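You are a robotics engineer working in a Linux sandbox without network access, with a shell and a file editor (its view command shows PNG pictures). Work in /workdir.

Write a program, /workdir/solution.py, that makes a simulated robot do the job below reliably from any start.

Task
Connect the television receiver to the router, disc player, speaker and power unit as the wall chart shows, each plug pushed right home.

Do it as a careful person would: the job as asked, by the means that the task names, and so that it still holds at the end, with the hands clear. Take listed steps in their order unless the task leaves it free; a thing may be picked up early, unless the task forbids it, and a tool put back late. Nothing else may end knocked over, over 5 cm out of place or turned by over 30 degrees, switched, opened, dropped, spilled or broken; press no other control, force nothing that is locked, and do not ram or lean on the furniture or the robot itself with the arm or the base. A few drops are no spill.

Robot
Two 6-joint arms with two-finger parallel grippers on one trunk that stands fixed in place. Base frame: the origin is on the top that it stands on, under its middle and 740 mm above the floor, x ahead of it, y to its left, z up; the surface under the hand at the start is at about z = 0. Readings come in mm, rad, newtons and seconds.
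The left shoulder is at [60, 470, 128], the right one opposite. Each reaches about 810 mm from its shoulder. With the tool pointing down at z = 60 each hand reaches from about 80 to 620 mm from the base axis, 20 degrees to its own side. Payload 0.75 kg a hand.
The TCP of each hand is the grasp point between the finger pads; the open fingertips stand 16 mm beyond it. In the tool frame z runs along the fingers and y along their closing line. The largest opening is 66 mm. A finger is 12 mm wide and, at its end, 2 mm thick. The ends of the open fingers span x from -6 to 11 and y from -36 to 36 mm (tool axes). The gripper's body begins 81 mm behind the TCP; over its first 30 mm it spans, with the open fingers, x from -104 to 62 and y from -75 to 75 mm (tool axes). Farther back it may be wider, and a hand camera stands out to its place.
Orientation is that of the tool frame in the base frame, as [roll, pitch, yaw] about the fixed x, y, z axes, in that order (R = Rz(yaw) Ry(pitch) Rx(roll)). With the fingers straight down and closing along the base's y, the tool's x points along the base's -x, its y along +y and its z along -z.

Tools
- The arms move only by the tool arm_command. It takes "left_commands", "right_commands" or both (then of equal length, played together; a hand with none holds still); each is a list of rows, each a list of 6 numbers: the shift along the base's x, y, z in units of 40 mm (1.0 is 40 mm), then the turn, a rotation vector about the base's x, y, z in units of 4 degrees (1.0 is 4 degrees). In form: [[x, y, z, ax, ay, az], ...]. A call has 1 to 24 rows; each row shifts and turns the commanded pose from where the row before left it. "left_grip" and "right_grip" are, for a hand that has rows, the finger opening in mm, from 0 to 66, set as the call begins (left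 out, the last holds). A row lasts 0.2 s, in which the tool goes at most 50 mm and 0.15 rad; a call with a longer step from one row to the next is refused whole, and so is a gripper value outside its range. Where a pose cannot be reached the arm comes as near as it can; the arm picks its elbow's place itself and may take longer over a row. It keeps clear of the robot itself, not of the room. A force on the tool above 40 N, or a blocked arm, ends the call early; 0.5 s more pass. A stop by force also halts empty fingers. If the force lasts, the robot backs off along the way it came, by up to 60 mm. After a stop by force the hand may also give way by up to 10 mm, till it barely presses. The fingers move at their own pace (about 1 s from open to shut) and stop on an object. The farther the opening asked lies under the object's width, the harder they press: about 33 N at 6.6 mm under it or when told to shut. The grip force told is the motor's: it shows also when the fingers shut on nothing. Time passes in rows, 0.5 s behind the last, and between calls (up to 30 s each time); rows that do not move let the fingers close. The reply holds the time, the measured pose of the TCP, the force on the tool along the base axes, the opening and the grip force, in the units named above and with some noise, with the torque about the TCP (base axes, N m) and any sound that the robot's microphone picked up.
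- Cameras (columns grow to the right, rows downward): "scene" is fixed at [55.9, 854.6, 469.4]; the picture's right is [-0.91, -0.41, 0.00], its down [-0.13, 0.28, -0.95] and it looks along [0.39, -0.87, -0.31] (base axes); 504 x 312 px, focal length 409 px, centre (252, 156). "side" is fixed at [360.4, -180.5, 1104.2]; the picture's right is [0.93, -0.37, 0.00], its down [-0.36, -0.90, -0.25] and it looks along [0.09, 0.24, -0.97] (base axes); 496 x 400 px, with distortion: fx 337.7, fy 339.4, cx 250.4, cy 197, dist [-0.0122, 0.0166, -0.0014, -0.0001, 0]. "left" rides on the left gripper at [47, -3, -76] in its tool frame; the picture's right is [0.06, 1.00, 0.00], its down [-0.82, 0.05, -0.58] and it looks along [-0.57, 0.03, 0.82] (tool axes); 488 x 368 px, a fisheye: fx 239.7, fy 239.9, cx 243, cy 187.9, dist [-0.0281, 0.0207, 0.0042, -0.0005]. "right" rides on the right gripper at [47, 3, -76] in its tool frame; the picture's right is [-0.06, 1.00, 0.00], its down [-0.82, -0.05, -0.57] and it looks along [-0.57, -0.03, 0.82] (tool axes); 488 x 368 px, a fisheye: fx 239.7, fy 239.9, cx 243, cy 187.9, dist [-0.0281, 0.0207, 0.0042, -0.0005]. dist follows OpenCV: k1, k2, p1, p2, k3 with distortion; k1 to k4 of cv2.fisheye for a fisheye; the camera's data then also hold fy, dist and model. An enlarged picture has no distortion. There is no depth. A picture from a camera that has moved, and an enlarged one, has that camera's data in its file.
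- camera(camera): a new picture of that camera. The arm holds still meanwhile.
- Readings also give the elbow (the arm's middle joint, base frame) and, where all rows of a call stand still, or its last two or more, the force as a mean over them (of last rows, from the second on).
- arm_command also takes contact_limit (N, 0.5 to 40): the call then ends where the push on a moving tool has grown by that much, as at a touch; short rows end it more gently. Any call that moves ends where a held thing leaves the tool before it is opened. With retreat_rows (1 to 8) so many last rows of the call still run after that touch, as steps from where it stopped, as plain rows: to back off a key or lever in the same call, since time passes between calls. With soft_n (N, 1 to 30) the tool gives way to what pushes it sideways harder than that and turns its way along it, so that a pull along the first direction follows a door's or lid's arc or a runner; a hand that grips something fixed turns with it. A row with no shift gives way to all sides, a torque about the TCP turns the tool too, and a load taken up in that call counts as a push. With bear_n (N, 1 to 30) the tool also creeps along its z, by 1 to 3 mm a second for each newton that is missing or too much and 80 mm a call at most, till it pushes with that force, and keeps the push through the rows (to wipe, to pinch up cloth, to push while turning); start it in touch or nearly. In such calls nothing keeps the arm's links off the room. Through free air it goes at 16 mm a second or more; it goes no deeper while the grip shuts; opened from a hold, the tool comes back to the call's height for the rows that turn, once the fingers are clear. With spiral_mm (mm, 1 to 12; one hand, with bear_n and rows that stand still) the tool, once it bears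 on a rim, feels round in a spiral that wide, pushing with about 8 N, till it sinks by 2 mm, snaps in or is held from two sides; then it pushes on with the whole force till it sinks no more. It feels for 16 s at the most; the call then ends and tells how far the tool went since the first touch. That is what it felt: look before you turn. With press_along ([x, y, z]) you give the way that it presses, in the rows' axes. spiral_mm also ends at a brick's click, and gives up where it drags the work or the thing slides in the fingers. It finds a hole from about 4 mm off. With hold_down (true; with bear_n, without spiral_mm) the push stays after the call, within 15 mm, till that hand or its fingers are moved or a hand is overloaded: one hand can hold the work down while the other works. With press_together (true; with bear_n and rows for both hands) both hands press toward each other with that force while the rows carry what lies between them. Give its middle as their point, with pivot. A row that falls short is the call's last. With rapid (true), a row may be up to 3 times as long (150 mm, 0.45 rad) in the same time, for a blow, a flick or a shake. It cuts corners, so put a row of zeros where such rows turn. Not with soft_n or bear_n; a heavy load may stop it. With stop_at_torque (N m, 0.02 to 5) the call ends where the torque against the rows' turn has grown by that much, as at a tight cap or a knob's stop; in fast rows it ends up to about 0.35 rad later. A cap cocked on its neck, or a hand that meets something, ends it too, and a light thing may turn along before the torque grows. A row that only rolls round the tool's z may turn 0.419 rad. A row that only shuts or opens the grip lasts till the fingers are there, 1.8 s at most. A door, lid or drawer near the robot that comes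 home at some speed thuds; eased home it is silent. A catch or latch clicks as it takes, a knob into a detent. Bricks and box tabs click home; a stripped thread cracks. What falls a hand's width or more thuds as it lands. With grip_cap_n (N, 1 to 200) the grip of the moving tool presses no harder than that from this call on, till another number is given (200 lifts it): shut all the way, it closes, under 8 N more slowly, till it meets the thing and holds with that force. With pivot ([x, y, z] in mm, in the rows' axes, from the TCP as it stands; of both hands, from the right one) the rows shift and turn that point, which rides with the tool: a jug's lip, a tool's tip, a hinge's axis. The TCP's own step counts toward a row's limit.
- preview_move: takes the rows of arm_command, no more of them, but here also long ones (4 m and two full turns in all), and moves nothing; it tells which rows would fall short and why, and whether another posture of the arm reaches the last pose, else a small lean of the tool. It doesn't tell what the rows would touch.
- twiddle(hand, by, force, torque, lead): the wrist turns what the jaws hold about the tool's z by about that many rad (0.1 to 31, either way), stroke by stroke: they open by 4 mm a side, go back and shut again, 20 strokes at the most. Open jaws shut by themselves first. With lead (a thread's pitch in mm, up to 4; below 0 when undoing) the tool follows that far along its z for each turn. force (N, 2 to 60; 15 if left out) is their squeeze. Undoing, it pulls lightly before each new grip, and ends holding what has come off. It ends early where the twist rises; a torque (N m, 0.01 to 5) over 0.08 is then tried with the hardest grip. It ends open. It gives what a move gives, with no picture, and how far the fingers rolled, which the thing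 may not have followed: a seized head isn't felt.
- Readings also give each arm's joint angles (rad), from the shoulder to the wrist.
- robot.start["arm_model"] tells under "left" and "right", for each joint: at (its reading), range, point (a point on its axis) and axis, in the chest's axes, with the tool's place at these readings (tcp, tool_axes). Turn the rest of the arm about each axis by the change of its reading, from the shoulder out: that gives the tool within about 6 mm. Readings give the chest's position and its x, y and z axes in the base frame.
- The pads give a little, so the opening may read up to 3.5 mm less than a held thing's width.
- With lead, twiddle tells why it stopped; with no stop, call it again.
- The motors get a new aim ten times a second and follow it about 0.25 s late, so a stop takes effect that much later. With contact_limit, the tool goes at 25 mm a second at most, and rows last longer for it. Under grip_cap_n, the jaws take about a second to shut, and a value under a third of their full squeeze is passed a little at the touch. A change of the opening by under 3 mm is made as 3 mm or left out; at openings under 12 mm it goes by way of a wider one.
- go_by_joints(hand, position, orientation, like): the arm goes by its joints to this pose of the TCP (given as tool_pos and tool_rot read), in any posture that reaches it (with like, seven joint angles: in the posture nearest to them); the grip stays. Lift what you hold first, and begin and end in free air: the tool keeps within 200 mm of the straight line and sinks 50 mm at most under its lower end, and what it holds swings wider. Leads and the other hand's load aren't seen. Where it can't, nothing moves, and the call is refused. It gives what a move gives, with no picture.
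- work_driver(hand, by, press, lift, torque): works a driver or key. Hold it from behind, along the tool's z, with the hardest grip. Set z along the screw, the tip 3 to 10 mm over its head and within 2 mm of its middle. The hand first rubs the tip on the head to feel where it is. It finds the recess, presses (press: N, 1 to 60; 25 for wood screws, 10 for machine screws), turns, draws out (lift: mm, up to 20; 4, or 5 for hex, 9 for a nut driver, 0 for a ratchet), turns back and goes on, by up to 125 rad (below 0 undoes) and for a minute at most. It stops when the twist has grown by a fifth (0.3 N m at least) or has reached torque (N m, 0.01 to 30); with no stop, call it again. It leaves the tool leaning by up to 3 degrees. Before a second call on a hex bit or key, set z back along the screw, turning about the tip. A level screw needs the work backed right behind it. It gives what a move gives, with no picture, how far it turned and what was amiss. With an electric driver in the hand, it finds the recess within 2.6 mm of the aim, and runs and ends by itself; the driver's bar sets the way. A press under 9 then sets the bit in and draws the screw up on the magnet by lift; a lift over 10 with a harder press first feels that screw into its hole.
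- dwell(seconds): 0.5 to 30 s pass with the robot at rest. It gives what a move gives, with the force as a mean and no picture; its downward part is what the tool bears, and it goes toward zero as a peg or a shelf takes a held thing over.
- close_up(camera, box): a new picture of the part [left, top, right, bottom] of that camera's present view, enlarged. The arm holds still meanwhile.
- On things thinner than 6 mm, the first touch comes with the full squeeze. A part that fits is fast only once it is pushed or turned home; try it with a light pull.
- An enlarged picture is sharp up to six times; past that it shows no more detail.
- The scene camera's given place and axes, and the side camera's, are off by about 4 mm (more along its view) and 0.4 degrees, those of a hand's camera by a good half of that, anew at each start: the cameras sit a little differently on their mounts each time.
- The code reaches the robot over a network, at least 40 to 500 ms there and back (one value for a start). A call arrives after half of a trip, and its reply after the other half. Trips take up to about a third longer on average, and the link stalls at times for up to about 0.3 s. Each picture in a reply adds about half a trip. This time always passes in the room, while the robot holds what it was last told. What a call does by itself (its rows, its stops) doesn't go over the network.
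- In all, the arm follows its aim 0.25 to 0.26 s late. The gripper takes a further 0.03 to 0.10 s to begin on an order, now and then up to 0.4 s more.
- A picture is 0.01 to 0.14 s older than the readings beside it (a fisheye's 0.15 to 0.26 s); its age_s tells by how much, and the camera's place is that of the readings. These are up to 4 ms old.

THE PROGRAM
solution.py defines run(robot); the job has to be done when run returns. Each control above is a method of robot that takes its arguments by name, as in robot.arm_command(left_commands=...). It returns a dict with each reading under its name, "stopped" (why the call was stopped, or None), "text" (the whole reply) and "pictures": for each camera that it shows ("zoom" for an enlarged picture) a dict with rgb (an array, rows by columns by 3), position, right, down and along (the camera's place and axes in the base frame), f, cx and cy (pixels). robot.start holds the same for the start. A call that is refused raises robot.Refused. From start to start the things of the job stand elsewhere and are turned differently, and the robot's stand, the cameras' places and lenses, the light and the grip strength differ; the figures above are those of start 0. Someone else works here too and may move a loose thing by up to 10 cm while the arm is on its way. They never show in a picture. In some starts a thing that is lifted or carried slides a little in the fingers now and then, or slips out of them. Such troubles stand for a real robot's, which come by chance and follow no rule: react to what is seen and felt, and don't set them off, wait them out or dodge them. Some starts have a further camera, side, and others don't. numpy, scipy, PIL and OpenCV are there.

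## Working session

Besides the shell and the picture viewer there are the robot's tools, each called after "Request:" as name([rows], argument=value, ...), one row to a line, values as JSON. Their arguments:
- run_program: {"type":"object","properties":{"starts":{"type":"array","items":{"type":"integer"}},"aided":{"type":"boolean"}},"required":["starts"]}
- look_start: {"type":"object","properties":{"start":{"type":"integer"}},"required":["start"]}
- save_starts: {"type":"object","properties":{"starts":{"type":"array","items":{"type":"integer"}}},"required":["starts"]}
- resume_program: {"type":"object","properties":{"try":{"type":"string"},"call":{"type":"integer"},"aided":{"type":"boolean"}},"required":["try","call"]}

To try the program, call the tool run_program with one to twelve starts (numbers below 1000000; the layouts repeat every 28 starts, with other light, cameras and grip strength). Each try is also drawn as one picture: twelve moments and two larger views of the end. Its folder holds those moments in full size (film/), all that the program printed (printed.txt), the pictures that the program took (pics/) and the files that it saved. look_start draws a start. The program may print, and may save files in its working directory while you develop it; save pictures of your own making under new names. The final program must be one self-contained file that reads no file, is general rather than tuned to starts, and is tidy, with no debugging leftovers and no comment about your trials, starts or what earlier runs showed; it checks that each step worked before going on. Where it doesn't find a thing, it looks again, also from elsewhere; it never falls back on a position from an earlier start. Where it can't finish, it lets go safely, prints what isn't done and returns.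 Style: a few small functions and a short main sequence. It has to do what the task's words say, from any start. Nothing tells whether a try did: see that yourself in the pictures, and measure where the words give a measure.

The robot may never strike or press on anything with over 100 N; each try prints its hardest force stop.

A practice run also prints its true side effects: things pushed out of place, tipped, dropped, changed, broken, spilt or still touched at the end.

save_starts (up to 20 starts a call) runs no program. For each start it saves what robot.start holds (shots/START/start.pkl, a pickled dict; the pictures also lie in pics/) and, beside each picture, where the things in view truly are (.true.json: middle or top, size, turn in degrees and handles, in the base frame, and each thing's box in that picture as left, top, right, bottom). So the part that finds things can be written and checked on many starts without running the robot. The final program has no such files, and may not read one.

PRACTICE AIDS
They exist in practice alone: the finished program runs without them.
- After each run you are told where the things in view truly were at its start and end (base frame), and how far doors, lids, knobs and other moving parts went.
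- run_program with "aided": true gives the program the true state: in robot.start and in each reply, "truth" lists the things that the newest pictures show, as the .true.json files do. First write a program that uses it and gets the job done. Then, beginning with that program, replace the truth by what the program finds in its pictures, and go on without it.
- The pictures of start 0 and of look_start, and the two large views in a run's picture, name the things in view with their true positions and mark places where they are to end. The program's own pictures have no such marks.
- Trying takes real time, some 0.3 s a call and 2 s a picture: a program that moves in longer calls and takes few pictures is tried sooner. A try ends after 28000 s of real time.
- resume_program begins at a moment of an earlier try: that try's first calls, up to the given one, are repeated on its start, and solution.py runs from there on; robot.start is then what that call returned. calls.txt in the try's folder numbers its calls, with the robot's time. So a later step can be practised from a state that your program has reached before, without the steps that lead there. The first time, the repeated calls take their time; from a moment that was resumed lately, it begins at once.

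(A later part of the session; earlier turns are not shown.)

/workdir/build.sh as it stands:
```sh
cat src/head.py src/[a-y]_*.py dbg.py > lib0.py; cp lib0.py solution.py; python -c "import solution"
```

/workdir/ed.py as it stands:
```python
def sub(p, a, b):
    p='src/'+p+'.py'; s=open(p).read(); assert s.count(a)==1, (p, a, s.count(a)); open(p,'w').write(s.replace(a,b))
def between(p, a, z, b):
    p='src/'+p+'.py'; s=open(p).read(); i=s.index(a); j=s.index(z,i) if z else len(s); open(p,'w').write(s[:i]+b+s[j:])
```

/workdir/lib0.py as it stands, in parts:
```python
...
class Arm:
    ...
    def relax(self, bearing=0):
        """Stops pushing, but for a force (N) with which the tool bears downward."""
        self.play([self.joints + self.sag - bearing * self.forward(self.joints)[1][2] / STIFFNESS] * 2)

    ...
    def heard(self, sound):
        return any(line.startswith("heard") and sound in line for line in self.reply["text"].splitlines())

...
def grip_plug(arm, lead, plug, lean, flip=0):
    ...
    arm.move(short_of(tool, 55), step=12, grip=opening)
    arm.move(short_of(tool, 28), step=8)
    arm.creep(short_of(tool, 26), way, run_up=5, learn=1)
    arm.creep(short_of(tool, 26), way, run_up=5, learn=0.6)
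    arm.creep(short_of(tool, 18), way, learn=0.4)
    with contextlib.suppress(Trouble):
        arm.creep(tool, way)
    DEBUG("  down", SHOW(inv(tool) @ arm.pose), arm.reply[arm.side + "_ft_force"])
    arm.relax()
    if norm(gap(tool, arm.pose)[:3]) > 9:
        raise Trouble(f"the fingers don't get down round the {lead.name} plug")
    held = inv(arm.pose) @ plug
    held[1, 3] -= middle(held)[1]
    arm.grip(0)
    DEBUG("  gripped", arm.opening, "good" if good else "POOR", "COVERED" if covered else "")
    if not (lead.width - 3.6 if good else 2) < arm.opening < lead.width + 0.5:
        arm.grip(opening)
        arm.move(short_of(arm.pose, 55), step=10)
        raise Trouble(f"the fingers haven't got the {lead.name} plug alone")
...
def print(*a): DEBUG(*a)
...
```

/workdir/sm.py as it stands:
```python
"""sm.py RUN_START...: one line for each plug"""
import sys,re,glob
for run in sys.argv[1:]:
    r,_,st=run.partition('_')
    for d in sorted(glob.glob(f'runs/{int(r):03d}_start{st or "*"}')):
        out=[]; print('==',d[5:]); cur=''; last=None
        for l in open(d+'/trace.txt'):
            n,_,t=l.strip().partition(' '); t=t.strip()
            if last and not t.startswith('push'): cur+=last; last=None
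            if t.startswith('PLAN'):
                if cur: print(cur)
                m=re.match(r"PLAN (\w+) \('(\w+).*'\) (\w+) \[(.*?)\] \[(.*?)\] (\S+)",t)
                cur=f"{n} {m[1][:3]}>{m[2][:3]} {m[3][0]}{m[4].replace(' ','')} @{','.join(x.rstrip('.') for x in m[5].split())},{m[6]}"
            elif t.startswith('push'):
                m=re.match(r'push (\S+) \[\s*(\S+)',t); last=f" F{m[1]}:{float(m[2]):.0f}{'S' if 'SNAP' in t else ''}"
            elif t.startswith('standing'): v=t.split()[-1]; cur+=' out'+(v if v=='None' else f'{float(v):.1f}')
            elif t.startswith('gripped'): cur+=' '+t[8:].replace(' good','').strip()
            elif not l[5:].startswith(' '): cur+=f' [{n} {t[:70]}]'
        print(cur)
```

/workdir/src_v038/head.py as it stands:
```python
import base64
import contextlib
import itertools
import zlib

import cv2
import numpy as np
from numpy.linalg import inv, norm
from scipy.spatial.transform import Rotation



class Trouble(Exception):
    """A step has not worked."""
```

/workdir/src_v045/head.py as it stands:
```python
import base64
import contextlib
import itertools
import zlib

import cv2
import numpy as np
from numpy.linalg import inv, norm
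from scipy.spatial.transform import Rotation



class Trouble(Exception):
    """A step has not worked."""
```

```bash
cd /workdir; cp -r src src_v047; python sm.py 47; grep -h "pinched\|carried\|touch" runs/047_*/trace.txt | cut -c1-150 | head -150
```

```text
== 047_start14
 [84 trouble: the right arm can't take up a lead at [390. 126.]]
95 net>rec l40 @403,101,4 13.0 COVERED F9:7 F12:12S out-0.0
145 net>rou l40 @377,236,28 12.7 F9:13S out-0.3
191 pow>rec l20,0 @211,48,-148 11.7 [204 relay power reach]
220 pow>pow r40 @392,-93,-55 11.4 F7:16 F18:10S out-0.0
272 pow>rec r20,0 @360,-62,59 11.7 [284 relay power reach]
294 pow>rec r40 @359,-183,64 11.7 F9:5 F15:10S out-0.6
350 vid>rec l20,0 @250,223,7 18.7 [362 relay video reach]
373 vid>dis l40 @254,313,28 18.7 F9:5 F12:9S out0.4
420 vid>rec l27 @311,80,-59 18.7 F9:4 F12:9S out0.3
469 aud>rec r20,0 @270,-239,-12 10.9 [481 relay audio reach]
492 aud>spe r40 @251,-313,-32 10.7 F9:10 F18:15S out-0.3
546 aud>rec r27 @300,-71,63 10.9 F9:10 F9:12S out1.4 out0.2 out-0.1 out0.2 out1.6 out0.6 out0.6 out0.2 out-0.0
== 047_start17
 [30 trouble: the left arm can't take up a lead at [132. 337.]]
94 net>rec l40 @342,93,16 12.8 F9:7 F15:13S out-0.2
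143 net>rou l40 @334,194,32 12.8 F7:39 F9:11S out0.4
204 pow>rec r40 @331,-131,-9 11.8 F9:5 F21:10S out-0.1
256 pow>pow r40 @349,-225,-9 11.8 F9:7 F12:11S out-0.1 [309 trouble: the left arm can't take up a lead at [128. 334.]]
319 vid>rec l20,0 @266,188,-36 18.8 COVERED [332 relay video reach]
343 vid>dis l40 @324,275,19 18.8 POOR COVERED [356 relay video crowded]
367 vid>dis l40 @253,135,-10 18.8 F9:4 F12:10S out0.4
413 vid>rec l34 @263,33,-58 18.8 F9:4 F15:9S out0.3
464 aud>rec r20,0 @208,-221,-7 10.8 [476 relay audio reach]
487 aud>spe r40 @202,-300,-15 10.7 F9:10 F15:15S out1.3
539 aud>rec r27 @253,-121,61 10.9 F9:1 F7:9 F18:14S out0.2 out0.0 out-0.3 out-0.0 out0.2 out0.4 out0.1 out-0.0 out0.8
== 047_start18
107 net>rec l40 @370,103,0 12.9 F9:11S out1.0
148 net>rou l40 @417,209,11 12.7 F9:12S out0.3
192 pow>rec r40 @367,-106,-2 11.6 F9:5 F18:10S out-0.6
242 pow>pow r40 @422,-165,10 11.8 F9:6 F9:10S out0.8
296 vid>rec l20,0 @250,221,9 18.8 [308 relay video reach]
319 vid>dis l40 @257,311,28 18.8 F9:5 F9:8S out1.1
365 vid>rec l27 @312,77,-60 18.8 F9:4 F12:8S out-0.8
413 aud>rec r20,0 @257,-272,-26 11.1 [425 relay audio reach]
436 aud>spe r40 @254,-311,-30 10.6 F9:9 F18:14S out-0.4
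489 aud>rec r27 @306,-77,56 11.1 F9:9 F12:14S out0.1 out0.8 out-0.4 out-0.3 out0.1 out0.4 out1.0 out1.4 out-0.6
== 047_start19
108 net>rec l40 @397,138,15 12.8 F9:-0 F9:6 F12:11S out0.3
165 net>rou l40 @402,230,18 12.9 F9:9 F6:12S out0.2
214 pow>rec r40 @380,-100,-8 11.5 F9:6 F24:8 [257 ! stopped in row 5 (right hand): the arm was blocked; the commanded po] Finf:9 F3:10S out-0.1
272 pow>pow r40 @407,-199,-16 11.8 F9:34 F15:10S [323 SURPRISE power unit 156] out0.1
336 vid>rec l20,0 @270,228,10 18.9 [348 relay video reach]
359 vid>dis l40 @255,313,30 18.8 F9:5 F12:9S out1.0
407 vid>rec l27 @321,81,-59 18.8 F9:4 F9:8S out0.3
455 aud>rec r20,0 @277,-233,-7 10.8 [467 relay audio reach]
478 aud>spe r40 @269,-310,-29 10.7 F9:14S out0.3
522 aud>rec r27 @319,-73,57 10.9 F7:9 F12:14S out-0.3 out0.1 out0.4 out0.8 out0.6 out1.1 out0.4 out-0.2 out0.2
== 047_start20
106 net>rec l40 @385,112,6 12.9 F9:7 F12:11S out0.6
155 net>rou l40 @391,226,20 12.9 F7:16 F0:10S out1.7
205 pow>rec r40 @389,-124,-9 11.5 F9:4 F15:10S out-0.4
253 pow>pow r40 @382,-212,-23 11.8 F7:27 F6:10S out0.4
314 vid>rec l20,0 @256,225,9 18.9 [326 relay video reach]
337 vid>dis l40 @242,313,30 18.9 F9:1 F27:1 F9:5 F9:8S out1.3
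413 vid>rec l27 @306,76,-61 18.9 F9:4 F12:9S out0.6
462 aud>rec r20,0 @257,-228,-7 10.7 [474 relay audio reach]
485 aud>spe r40 @254,-302,-25 10.7 F9:14S out0.0
529 aud>rec r27 @301,-79,58 11.1 F9:9 F9:14S out0.1 out0.2 out0.1 out-0.1 out0.4 out0.3 out0.7 out1.3 out1.4
== 047_start21
 [30 trouble: the left arm can't take up a lead at [201. 361.]]
95 net>rec l40 @381,118,11 12.7 F9:7 F12:10S out0.9
143 net>rou l40 @389,224,21 12.7 F7:37 F3:11S out0.3
202 pow>rec r40 @364,-122,-11 11.5 F9:6 F12:11S out-1.3
250 pow>pow r40 @386,-207,-19 11.5 F9:12S out-0.5
316 vid>rec l20,0 @244,200,-1 18.8 [328 relay video reach]
339 vid>dis l40 @260,292,23 18.8 F9:5 F12:10S out0.7
386 vid>rec l27 @308,75,-62 18.9 F9:4 F12:9S out0.6
435 aud>rec r20,0 @253,-223,-7 10.8 [447 relay audio reach]
458 aud>spe r40 @253,-298,-24 10.6 F9:9 F15:14S out0.7
512 aud>rec r27 @298,-77,60 11.1 F9:9 F9:14S out1.8 out0.7 out-0.3 out0.1 out0.5 out1.1 out0.9 out0.2 out-0.0
== 047_start22
110 net>rec l40 @384,129,8 12.8 F9:8 F12:12S out0.1
158 net>rou l40 @366,278,41 12.8 F9:13S out-0.2
203 pow>rec r40 @381,-110,-7 11.5 F9:4 F21:10S out-0.3
253 pow>pow r40 @390,-199,-19 11.8 F7:16 F15:10S [301 SURPRISE power unit 100] out0.5
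314 vid>rec l20,0 @252,204,-3 18.9 [326 relay video reach]
337 vid>dis l40 @258,287,21 18.9 F9:6 F9:9S out1.2
384 vid>rec l27 @309,85,-61 18.9 F9:4 F12:9S out0.3
432 aud>rec r20,0 @256,-230,-9 10.9 [444 relay audio reach]
455 aud>spe r40 @255,-300,-27 10.6 F7:9 F21:15S out-0.3
509 aud>rec r27 @301,-69,62 10.9 F9:10 F12:13S out0.1 out0.6 out-0.1 out0.1 out-0.2 out0.3 out-0.2 out1.4 out0.1
== 047_start26
105 net>rec l40 @381,126,11 12.9 F9:7 F9:11S out0.9
153 net>rou l40 @396,222,17 12.9 F9:9 F3:12S out-0.1
204 pow>rec r40 @389,-128,-10 11.4 F9:4 F15:11S out-0.1
253 pow>pow r40 @383,-213,-24 11.7 F9:15S out0.1
303 vid>rec l20,0 @247,213,6 18.9 [315 relay video reach]
326 vid>dis l40 @249,306,29 18.9 F9:5 F9:8S out1.1
372 vid>rec l27 @311,78,-59 18.9 F9:4 F9:7S out1.7
419 aud>rec r20,0 @254,-225,-11 10.8 [431 relay audio reach]
442 aud>spe r40 @248,-310,-31 10.5 F9:13S out1.4
487 aud>rec r27 @302,-76,58 11.1 F9:9 F15:14S out0.1 out0.1 out1.2 out-0.2 out0.5 out1.3 out1.1 out1.2 out-0.1
== 047_start27
127 net>rec l40 @394,146,17 12.7 F9:7 F12:12S out-0.4
176 net>rou l40 @380,219,8 13.0 F9:9 F6:13S out0.3
229 pow>rec r45 @400,-122,-10 11.6 F9:5 F12:8S out1.2
278 pow>pow r40 @382,-210,-27 11.9 F7:8 [311 SURPRISE power unit 46] F12:35S out0.1
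340 vid>rec l20,0 @228,293,35 18.9 COVERED [353 relay video reach]
364 vid>dis l40 @245,322,34 18.9 F9:5 F9:8S out1.2
410 vid>rec l27 @315,84,-58 18.9 F9:4 F12:9S out0.4
458 aud>rec r20,0 @259,-226,-8 10.8 [470 relay audio reach]
481 aud>spe r40 @260,-299,-26 10.8 F9:9 F21:14S out-0.6
534 aud>rec r27 @305,-71,61 11.1 F7:7 F15:13S out0.3 out-0.2 out0.0 out1.6 out0.5 out1.0 out0.2 out1.2 out0.3
== 047_start52
108 net>rec l40 @381,86,20 13.0 F9:7 F9:11S out1.4
155 net>rou l40 @386,172,33 12.7 F9:8 F6:10S out1.1
207 pow>pow r40 @359,-212,2 11.8 F9:6 F3:8S out1.1
254 pow>rec r20,0 @399,-140,50 11.8 [266 relay power reach]
279 pow>rec r20,0 @383,-209,37 11.8 [291 relay power reach]
302 pow>rec r45 @372,-292,21 11.8 F9:5 F21:10S out-0.3
361 vid>rec l20,0 @248,206,17 19.0 [373 relay video reach]
386 vid>dis l40 @250,276,40 19.0 F9:4 F12:10S out-0.1
435 vid>rec r20,180 @314,-5,-59 19.0 [448 relay video reach]
459 vid>rec r40 @295,-79,-55 18.7 F9:4 F12:9S out0.3
507 aud>spe r40 @249,-305,2 10.6 F7:11 F18:14S out-0.2
559 aud>rec r40 @268,-182,72 11.0 F7:9 F12:14S out0.1 out1.3 out-0.3 out0.2 out0.2 out0.3 out0.6 out-0.2 out1.4
== 047_start80
105 net>rec l40 @383,79,16 12.8 F9:11S out0.4
145 net>rou l40 @381,179,35 12.8 F9:8 F6:12S out0.6
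195 pow>pow r40 @357,-216,-1 11.8 F9:11S out-0.1
236 pow>rec r40 @396,-137,53 11.8 F9:6 F18:10S out-0.0
293 vid>rec l20,0 @252,194,10 19.0 [305 relay video reach]
318 vid>dis l40 @251,259,35 18.8 F9:4 F15:9S out0.2
367 vid>rec r20,180 @312,-10,-64 18.8 [380 relay video reach] [387 by joints]
392 vid>rec r40 @296,-79,-53 18.8 F9:-0 F9:4 F12:7S out1.2
450 aud>spe r40 @253,-296,5 10.8 F9:9 F18:14S out0.1
500 aud>rec r40 @273,-185,69 11.0 F9:10 F21:14 [543 ! stopped in row 5 (right hand): the arm was blocked; the commanded po] Finf:14 F21:14 [555 ! stopped in row 5 (right hand): the arm was blocked; the commanded po] Finf:14 F21:14 [567 ! stopped in row 5 (right hand): the arm was blocked; the commanded po] Finf:14 out-0.7 out-0.1 out0.3 out0.7 out-0.1 out1.2 out0.1 out0.1 out0.8
  33   touch 2 3.3 13.0 15.7
  35   pinched 0 2.3 [ 1.1 -1.5  0.3  0.5  0.3  0.1] [3.5, -2.6, -0.4]
  38   carried 2.1
  51   touch 2 3.4 11.5 15.8
  53   pinched 0 2.3 [ 1.   0.7  0.1  0.   0.4 -0.1] [-0.8, -0.7, 2.8]
  56   carried 2.1
  70   touch 2 3.3 10.5 15.0
  72   pinched 0 2.1 [-1.4 -1.5  1.   0.2 -0.2  0. ] [0.3, -0.7, 3.9]
  75   carried 2.1
  39   touch 2 2.8 13.0 15.5
  41   pinched 0 2.2 [-0.5  2.3  0.6 -0.   0.1 -0.4] [0.8, 2.2, 0.8]
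  44   carried 2.2
  57   touch 2 2.6 10.2 14.6
  59   pinched 0 2.2 [ 1.1 -0.5  1.6  0.2  0.5 -0. ] [0.1, 1.2, 4.1]
  62   carried 2.2
  77   touch 6 3.6 12.3 13.9
  79   pinched 0 2.4 [-0.9  4.3  2.3  0.2 -0.1  0.5] [-1.1, 1.4, 6.4]
  82   carried 2.2
  33   touch 2 3.7 18.9 15.5
  35   pinched 0 2.1 [-1.9  0.2  0.3  0.1  0.1 -0.1] [1.0, 0.0, 0.9]
  38   carried 2.0
  52   touch 4 2.3 21.2 15.8
  54   pinched 0 2.1 [-1.   3.7  0.3 -0.1 -0.4 -0.3] [-0.3, 4.4, 3.5]
  57   carried 2.1
  71   touch 4 2.8 11.4 14.4
  73   pinched 0 2.2 [ 0.2  0.2  1.6 -0.2 -0.1 -0.2] [1.3, -1.5, 2.7]
  76   carried 2.2
  92   touch 4 4.0 15.6 15.1
  94   pinched 0 2.2 [ 0.3  0.7  0.8 -0.3 -0.2 -0.9] [-0.8, -0.5, 2.2]
  97   carried 2.0
  31   touch 2 3.4 13.4 16.0
  33   pinched 0 2.1 [ 1.4  2.3 -0.   0.1 -0.4  0. ] [3.9, -0.9, 1.4]
  36   carried 1.9
  51   touch 2 2.4 10.2 15.5
  53   pinched 0 2.2 [-0.3  0.2  0.5  0.  -0.6  0.6] [0.7, 2.1, 1.8]
  56   carried 2.2
  72   touch 4 2.1 12.2 15.1
  74   pinched 0 2.2 [ 0.1  7.7  1.2 -0.2  0.3 -0.5] [2.5, 3.8, 5.7]
  77   carried 2.2
  90   touch 2 3.3 11.3 15.7
  92   pinched 0 2.4 [ 1.  -2.2  0.4  0.   0.1 -0.2] [1.4, 2.5, 3.5]
  95   carried 2.2
  31   touch 2 3.1 16.4 15.0
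  33   pinched 0 2.2 [-0.5  0.1  0.9 -0.1 -0.3 -0.3] [1.4, -2.5, 4.5]
  36   carried 2.2
  49   touch 2 2.3 16.6 15.3
  51   pinched 0 2.2 [ 1.3  3.3  0.7 -0.   0.3 -0.4] [1.4, 1.5, 5.3]
  54   carried 1.9
  68   touch 4 3.5 13.5 14.7
  70   pinched 0 2.2 [-1.9 -4.5  1.4  0.1  0.3  0.9] [-4.0, 2.8, 4.2]
  73   carried 2.2
  88   touch 2 2.0 9.4 14.4
  90   pinched 0 2.2 [-0.6  1.5  1.4 -0.2 -0.3  0. ] [1.0, 4.2, 7.5]
  93   carried 2.2
  40   touch 2 3.6 17.6 16.2
  42   pinched 0 2.4 [ 0.9  0.6 -0.4 -0.  -0.3 -0.5] [0.9, 2.5, 3.8]
  45   carried 2.2
  59   touch 4 2.3 16.6 15.1
  61   pinched 0 2.4 [-0.2 -1.8  0.8 -0.  -0.1  0.4] [0.5, -2.2, 5.7]
  64   carried 2.2
  77   touch 2 2.4 8.8 15.4
  79   pinched 0 2.2 [-1.9  1.   0.6  0.1 -0.3 -0.2] [1.5, 1.7, 3.0]
  82   carried 2.2
 298   touch 2 4.5 18.8 16.3
 300   pinched -12 2.9 [-1.1 -0.7 -0.5  0.2 -0.2 -0.2] [1.3, -0.3, 2.3]
 303   carried 2.8
  34   touch 2 3.4 27.6 15.8
  36   pinched -12 2.9 [-0.7 -0.5 -0.1  0.1 -0.3 -0.1] [1.8, -1.5, 2.4]
  39   carried 2.6
  52   touch 2 3.2 15.1 15.0
  54   pinched 0 2.2 [ 0.9  0.7  0.9  0.   0.4 -1.2] [-0.1, -0.1, 4.5]
  57   carried 2.2
  71   touch 4 2.6 10.6 15.4
  73   pinched 0 2.2 [ 0.6 -3.6  0.6  0.  -0.5  0.2] [0.7, -3.7, 5.0]
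  76   carried 1.9
  92   touch 4 2.9 14.4 14.3
  94   pinched 0 2.6 [-0.9  0.2  1.7 -0.1 -0.4  0. ] [1.0, 1.4, 7.1]
  97   carried 2.2
  31   touch 2 2.2 10.0 15.4
  33   pinched 0 2.4 [ 0.8 -0.2  0.6  0.   0.1  0.3] [4.0, -2.8, 0.6]
  36   carried 2.4
  49   touch 2 2.5 12.3 15.8
  51   pinched 0 2.1 [ 0.8  0.   0.1  0.  -0.4 -0.4] [3.3, 3.9, 1.2]
  54   carried 2.1
  67   touch 2 2.1 9.8 15.2
  69   pinched 0 2.4 [ 0.7  0.5  0.8 -0.1  0.  -0.1] [1.8, -3.1, 1.7]
  72   carried 2.4
  87   touch 6 2.4 15.9 15.0
  89   pinched 0 2.1 [ 0.7 -0.1  0.9 -0.4 -0.4  0.4] [1.2, 1.8, 2.2]
  92   carried 2.1
  32   touch 4 3.3 12.9 15.0
  34   pinched 0 2.4 [-2.3  0.2  0.7  0.1  0.4  0.5] [-2.1, 3.0, -0.1]
  37   carried 2.4
  51   touch 4 3.6 16.4 15.5
  53   pinched 0 2.4 [ 2.4 -0.2  0.3 -0.2  0.6 -0.1] [0.1, -0.1, -0.3]
  56   carried 2.4
  72   touch 6 3.1 14.2 14.8
  74   pinched 0 2.4 [-0.4  0.2  1.1  0.1  0.2 -0.1] [-0.7, 3.2, 6.4]
  78   carried 2.2
  87   touch 0 3.0 9.7 15.2
  89   pinched 0 2.4 [ 2.5  0.6  1.1 -0.2  1.3 -0.2] [-0.4, 1.1, 4.4]
  92   carried 2.2
 109   touch 6 3.0 12.7 14.5
 111   pinched 0 2.2 [ 0.9 -4.4  1.8  0.1  0.7  0.4] [1.9, 2.0, 9.7]
 114   carried 1.9
  35   touch 6 3.0 13.1 14.1
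  37   pinched 0 2.4 [ 1.1  6.3  1.7 -0.1 -0.1 -0.6] [2.2, -4.4, 6.9]
  40   carried 2.4
  54   touch 4 2.4 9.0 13.6
  56   pinched 0 2.2 [-0.8 -1.8  2.4  0.  -0.6  0.1] [1.3, 3.3, 2.0]
  59   carried 2.2
  73   touch 4 1.2 9.1 14.7
  75   pinched 0 2.4 [ 0.2  0.7  1.2  0.4  0.  -0.1] [1.2, -1.4, 2.1]
  78   carried 2.4
  93   touch 6 3.1 9.3 13.2
  95   pinched 0 2.4 [ 0.6 -2.4  2.8  0.2 -0.1  0.5] [1.7, 3.6, 2.0]
  98   carried 2.4
  34   touch 4 2.7 12.5 13.8
  36   pinched 0 2.5 [ 0.8  2.5  2.5 -0.   0.3 -0.2] [1.3, 3.0, 2.9]
  39   carried 2.2
  52   touch 2 2.9 10.8 14.6
  54   pinched 0 2.2 [0.1 0.4 1.4 0.  0.  0.1] [1.1, 1.6, 3.4]
  57   carried 2.2
  72   touch 6 1.4 11.5 13.9
  74   pinched 0 2.2 [ 2.6 -0.3  1.8  0.4  1.  -0.1] [-0.7, 2.9, 1.3]
  77   carried 2.2
  90   touch 2 1.9 9.4 15.2
  92   pinched 0 2.2 [-0.6 -0.5  1.   0.1 -0.1  0.1] [-0.7, -2.5, 3.9]
  95   carried 2.2
```

```bash
cd /workdir; cat tr.sh; W=170 sh tr.sh 47 80 525 556 "xxxx"; W=170 sh tr.sh 47 19 300 326 "xxxx"
```

```text
# tr.sh RUN START from to [grep -v pattern]
f=$(ls -d runs/$(printf %03d $1)_start$2)/trace.txt
awk -v a=$3 -v b=$4 '$1>=a && $1<=b' $f | grep -v -E "${5:-^$}" | sed -e 's/  */ /g' -e 's/\[ /[/g' -e 's/ \]/]/g' | cut -c1-${W:-150}
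 525 push 0 [3. 0.4 0.4] [-8.9, -8.9, 2.8] 
 526 push 0 [3.7 0.2 0.6] [-9.9, -8.7, 2.4] 
 527 push 3 [6.8 0.1 0.7] [-8.2, -4.7, 1.1] 
 528 push 3 [7.9 0.5 0.5] [-11.6, -8.4, 4.6] 
 529 push 6 [8.7 0.1 0.6] [-14.5, -6.1, 5.5] 
 530 push 9 [9.5 0. 0.6] [-19.0, -8.4, 5.5] 
 532 obs right receiver score 0.25 support 349 [-0.1 -0.3 0. -0.1 0. -0.]
 533 held share 0.48 [-0.4 -0.3 0. 0. -0.2 -0.1] 
 533 anchor -0.2 0.3 [-2.5 -0.2 0.3 -0.2 -0.5 0.]
 534 push 0 [11.6 -0.2 0.4] [-10.1, -10.6, 4.8] 
 535 push 3 [11.6 -0.5 0.4] [-10.5, -5.7, 4.5] 
 536 push 6 [13. -0.2 0.6] [-15.2, -8.5, 2.5] 
 537 push 6 [13.1 -0.1 0.7] [-19.5, -12.1, 4.1] 
 538 push 9 [13.1 -0.2 0.7] [-22.2, -10.0, 6.6] 
 539 push 12 [13.1 -0. 0.6] [-25.9, -10.2, 6.7] 
 540 push 15 [13.1 -0.1 0.6] [-26.9, -8.0, 7.4] 
 541 push 18 [13.2 -0. 0.5] [-30.8, -10.5, 7.4] 
 542 push 21 [13.5 0. 0.4] [-31.6, -7.4, 8.1] 
 543 ! stopped in row 5 (right hand): the arm was blocked; the commanded pose is now the measured one
 543 push inf [13.5 0.2 -0.1] [-1.1, -1.1, 1.4] 
 545 obs right receiver score 0.25 support 356 [0.3 0.2 0.2 -0.1 0. -0.1]
 546 held share 0.50 [-0.1 0.1 0.4 0.1 -0.9 -0.4] 
 546 anchor 0.5 0.6 [-0.7 0.5 0.6 0.4 -0.6 -0.9]
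 547 push 0 [13.5 0.4 0.6] [-10.2, -7.1, 0.8] 
 548 push 3 [13.5 0.4 0.5] [-12.1, -7.7, 0.1] 
 549 push 6 [13.5 0.3 0.6] [-16.6, -7.3, -1.1] 
 550 push 9 [13.5 0.3 0.7] [-19.9, -7.1, -0.4] 
 551 push 12 [13.5 0.3 0.7] [-22.8, -6.8, -0.2] 
 552 push 15 [13.5 0.3 0.8] [-26.4, -6.4, -0.1] 
 553 push 18 [13.5 0.3 0.8] [-31.8, -11.1, -0.4] 
 554 push 21 [13.5 0.2 0.8] [-34.0, -9.8, -0.4] 
 555 ! stopped in row 5 (right hand): the arm was blocked; the commanded pose is now the measured one
 555 push inf [13.6 0.3 0.5] [-1.4, 0.0, 0.9] 
 300 push 6 [3.1 1.3 -0.] [-5.6, 2.3, -6.7] 
 301 push 9 [13. -9.8 1.] [-0.5, 4.3, -6.8] 
 302 push 7 [17.1 -4.1 -0.3] [-11.6, -2.9, 0.0] 
 303 push 5 [18.9 -3. -0.2] [-14.0, -2.4, 3.6] 
 304 push 5 [20.4 -2. -0.4] [-12.1, -2.7, 1.6] 
 305 push 5 [21.5 -1.8 -0.2] [-12.5, -2.4, 2.3] 
 306 push 8 [26.9 -3.9 -0.1] [-11.0, -2.2, -1.2] 
 307 push 6 [30. -3.3 -0.1] [-11.1, -2.8, 0.1] 
 308 push 6 [32.9 -2.4 -0.1] [-14.4, -2.2, -0.9] 
 309 push 6 [33.1 -2.4 -0.2] [-17.0, -3.3, 2.9] 
 310 push 9 [33.5 -2.2 -0.3] [-20.6, -2.8, 3.8] 
 312 obs right power unit score 0.47 support 300 [2. -3.4 0.4 0.1 -0.1 1.6]
 313 held share 0.48 [0. -0.3 0.7 -0.2 -1.5 -0.3] 
 313 anchor 0.4 0.5 [-6.5 0.5 0.4 -0.3 -0.7 -3.]
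 314 push 0 [3.6 0.2 0.1] [-0.2, 3.4, -0.2] 
 315 push 3 [3.5 0.4 0.1] [-1.6, 3.9, -3.0] 
 316 push 6 [3.6 0.6 0.1] [-10.6, -0.4, -5.7] 
 317 push 9 [3.6 0.5 0.3] [-11.8, 2.7, -6.7] 
 318 push 12 [4.1 0.2 0.8] [-15.2, 1.8, -5.1] 
 319 push 15 [9.8 -5. 0.4] [-22.0, -2.7, 2.3] SNAP
 323 obs right power unit score 0.50 support 348 [1.2 -5.8 0.2 0.1 -0.1 2.3]
 323 SURPRISE power unit 156
 324 plug share 0.75 [-0.1 0.2 0. -0.3 -1.1 -2.3] 
 324 standing out 0.12463853475753695
```

```bash
cd /workdir; ls runs/047_start80; sed -n 528,537p runs/047_start80/calls.txt | cut -c1-220; grep -c . runs/047_start80/calls.txt; grep -l "Finf" /dev/null; python sm.py 45 44 43 42 41 40 | grep -B0 "Finf" | cut -c1-260
```

```text
calls.txt
film
film.png
log.pkl
pics
printed.txt
snaps.pkl
solution.py
trace.txt
528 944.5 s arm_command
529 946.2 s arm_command
530 947.9 s arm_command
531 949.0 s arm_command
532 949.2 s close_up
533 949.7 s close_up
534 951.5 s arm_command
535 953.2 s arm_command
536 954.9 s arm_command
537 956.6 s arm_command
599Traceback (most recent call last):
  File "/workdir/sm.py", line 7, in <module>
    for l in open(d+'/trace.txt'):
             ~~~~^^^^^^^^^^^^^^^^
FileNotFoundError: [Errno 2] No such file or directory: 'runs/044_start80/trace.txt'
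```

```bash
cd /workdir; grep -c "push inf" runs/0[34]*/trace.txt | grep -v ":0"; cp solution.py /tmp/sol_keep.py; cat > solution.py <<'E'
def run(robot):
    print(robot.start["text"][-600:])
E
```

```text
runs/047_start19/trace.txt:1
runs/047_start80/trace.txt:3
```

Request:
resume_program(try="047_start80", call=536)

```text
start 80: the program ran to its end; ended at 955 s after 0 calls; force stops 0; side effects: audio lead a is still touched; picture: runs/048_start80/film.png
truly, at the start (base frame, mm): network lead middle [290.0, 25.0, 4.0]; network plug middle [397.0, 93.0, 7.0], turned -82.0 degrees; network plug middle [412.0, -10.0, 7.0], turned -82.0 degrees; video lead middle [195.0, 52.0, 3.0]; video plug middle [298.0, 125.0, 6.0], turned -79.0 degrees; video plug middle [317.0, 22.0, 6.0], turned -79.0 degrees; audio lead middle [177.0, -202.0, 3.0]; audio plug middle [285.0, -135.0, 6.0], turned -83.0 degrees; audio plug middle [299.0, -239.0, 6.0], turned -83.0 degrees; power lead middle [306.0, -103.0, 5.0]; power plug middle [430.0, -115.0, 7.0], turned -120.0 degrees; power plug middle [377.0, -205.0, 7.0], turned -120.0 degrees; speaker middle [574.0, -292.0, 85.0], turned -90.0 degrees; disc player middle [574.0, 138.0, 43.0], turned -90.0 degrees; router middle [574.0, 262.0, 80.0], turned -90.0 degrees; power unit middle [574.0, -382.0, 45.0], turned -90.0 degrees
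truly, at the end (base frame, mm): network lead middle [388.0, 139.0, 22.0]; network plug middle [486.0, 261.0, 45.0], turned -89.0 degrees; network plug middle [486.0, 17.0, 45.0], turned -91.0 degrees; video lead middle [377.0, 18.0, 21.0]; video plug middle [484.0, 98.0, 45.0], turned -90.0 degrees; video plug middle [483.0, -73.0, 45.0], turned -90.0 degrees; audio lead middle [377.0, -206.0, 23.0]; audio plug middle [487.0, -118.0, 45.0], turned -90.0 degrees; audio plug middle [486.0, -292.0, 45.0], turned -90.0 degrees; power lead middle [378.0, -296.0, 23.0]; power plug middle [484.0, -208.0, 45.0], turned -89.0 degrees; power plug middle [485.0, -382.0, 45.0], turned -90.0 degrees; receiver middle [575.0, -95.0, 45.0], turned -90.0 degrees; speaker middle [575.0, -292.0, 85.0], turned -90.0 degrees; copper-ended battery middle [295.0, 375.0, 13.0], turned -90.0 degrees; copper-ended battery middle [340.0, 375.0, 13.0], turned -90.0 degrees
opening: 31.8
left_grasp_force: 0.0
left_joint angles: [0.59, -0.367, 0.0, 1.826, -0.033, 1.676, 0.611]
left_elbow: [17.0, 498.9, 428.9]
right_tool_pos: [474.7, -114.2, 57.7]
right_tool_rot: [-3.129, 0.712, -3.126]
right_ft_force: [-15.1, -8.1, 3.6]
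right_wrist_torque: [0.12, 0.04, 0.07]
right_opening: 11.0
right_grasp_force: 32.8
right_joint angles: [0.897, 0.504, 0.0, 1.599, -0.855, 0.745, 1.449]
right_elbow: [183.1, -315.9, 361.9]
right joints allow a turn about the tool's z of: [1.571, -4.363]
chest position: [0.0, 0.0, 127.7]
chest axes: [[1.0, 0.0, 0.0], [0.0, 1.0, 0.0], [0.0, 0.0, 1.0]]
```

```bash
cd /workdir; cat > solution.py <<'E'
def run(robot):
    print([l for l in robot.start["text"].splitlines() if "heard" in l])
E
```

```text
(no output)
```

Request:
resume_program(try="047_start80", call=531)

```text
start 80: the program ran to its end; ended at 949 s after 0 calls; force stops 0; side effects: audio lead a is still touched; picture: runs/049_start80/film.png
truly, at the start (base frame, mm): network lead middle [290.0, 25.0, 4.0]; network plug middle [397.0, 93.0, 7.0], turned -82.0 degrees; network plug middle [412.0, -10.0, 7.0], turned -82.0 degrees; video lead middle [195.0, 52.0, 3.0]; video plug middle [298.0, 125.0, 6.0], turned -79.0 degrees; video plug middle [317.0, 22.0, 6.0], turned -79.0 degrees; audio lead middle [177.0, -202.0, 3.0]; audio plug middle [285.0, -135.0, 6.0], turned -83.0 degrees; audio plug middle [299.0, -239.0, 6.0], turned -83.0 degrees; power lead middle [306.0, -103.0, 5.0]; power plug middle [430.0, -115.0, 7.0], turned -120.0 degrees; power plug middle [377.0, -205.0, 7.0], turned -120.0 degrees; speaker middle [574.0, -292.0, 85.0], turned -90.0 degrees; disc player middle [574.0, 138.0, 43.0], turned -90.0 degrees; router middle [574.0, 262.0, 80.0], turned -90.0 degrees; power unit middle [574.0, -382.0, 45.0], turned -90.0 degrees
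truly, at the end (base frame, mm): network lead middle [388.0, 139.0, 22.0]; network plug middle [486.0, 261.0, 45.0], turned -89.0 degrees; network plug middle [486.0, 17.0, 45.0], turned -91.0 degrees; video lead middle [377.0, 18.0, 21.0]; video plug middle [484.0, 98.0, 45.0], turned -90.0 degrees; video plug middle [483.0, -73.0, 45.0], turned -90.0 degrees; audio lead middle [376.0, -206.0, 23.0]; audio plug middle [485.0, -118.0, 45.0], turned -90.0 degrees; audio plug middle [486.0, -292.0, 45.0], turned -90.0 degrees; power lead middle [378.0, -296.0, 23.0]; power plug middle [484.0, -208.0, 45.0], turned -89.0 degrees; power plug middle [485.0, -382.0, 45.0], turned -90.0 degrees; receiver middle [575.0, -95.0, 45.0], turned -90.0 degrees; speaker middle [575.0, -292.0, 85.0], turned -90.0 degrees; copper-ended battery middle [295.0, 375.0, 13.0], turned -90.0 degrees; copper-ended battery middle [340.0, 375.0, 13.0], turned -90.0 degrees
['heard: snap']
```

```bash
cd /workdir; cat > e_tmp.py <<'E'
from ed import *
sub('i_hand', """    arm.relax()
    if depth > lead.tip + 2.5:""", """    arm.relax()
    snapped = snapped or arm.heard("snap")
    if depth > lead.tip + 2.5:""")
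E
python e_tmp.py; sh build.sh; wc -l solution.py; grep -n "heard" solution.py
```

```text
1587 solution.py
856:    def heard(self, sound):
857:        return any(line.startswith("heard") and sound in line for line in self.reply["text"].splitlines())
1353:        snapped, error = arm.heard("snap"), in_socket(arm, socket, held, lead.tip)
1359:    snapped = snapped or arm.heard("snap")
1562:                if l.startswith('heard') and 'snap' not in l or 'short' in l or 'stopped' in l: DEBUG('!', l[:200])
```

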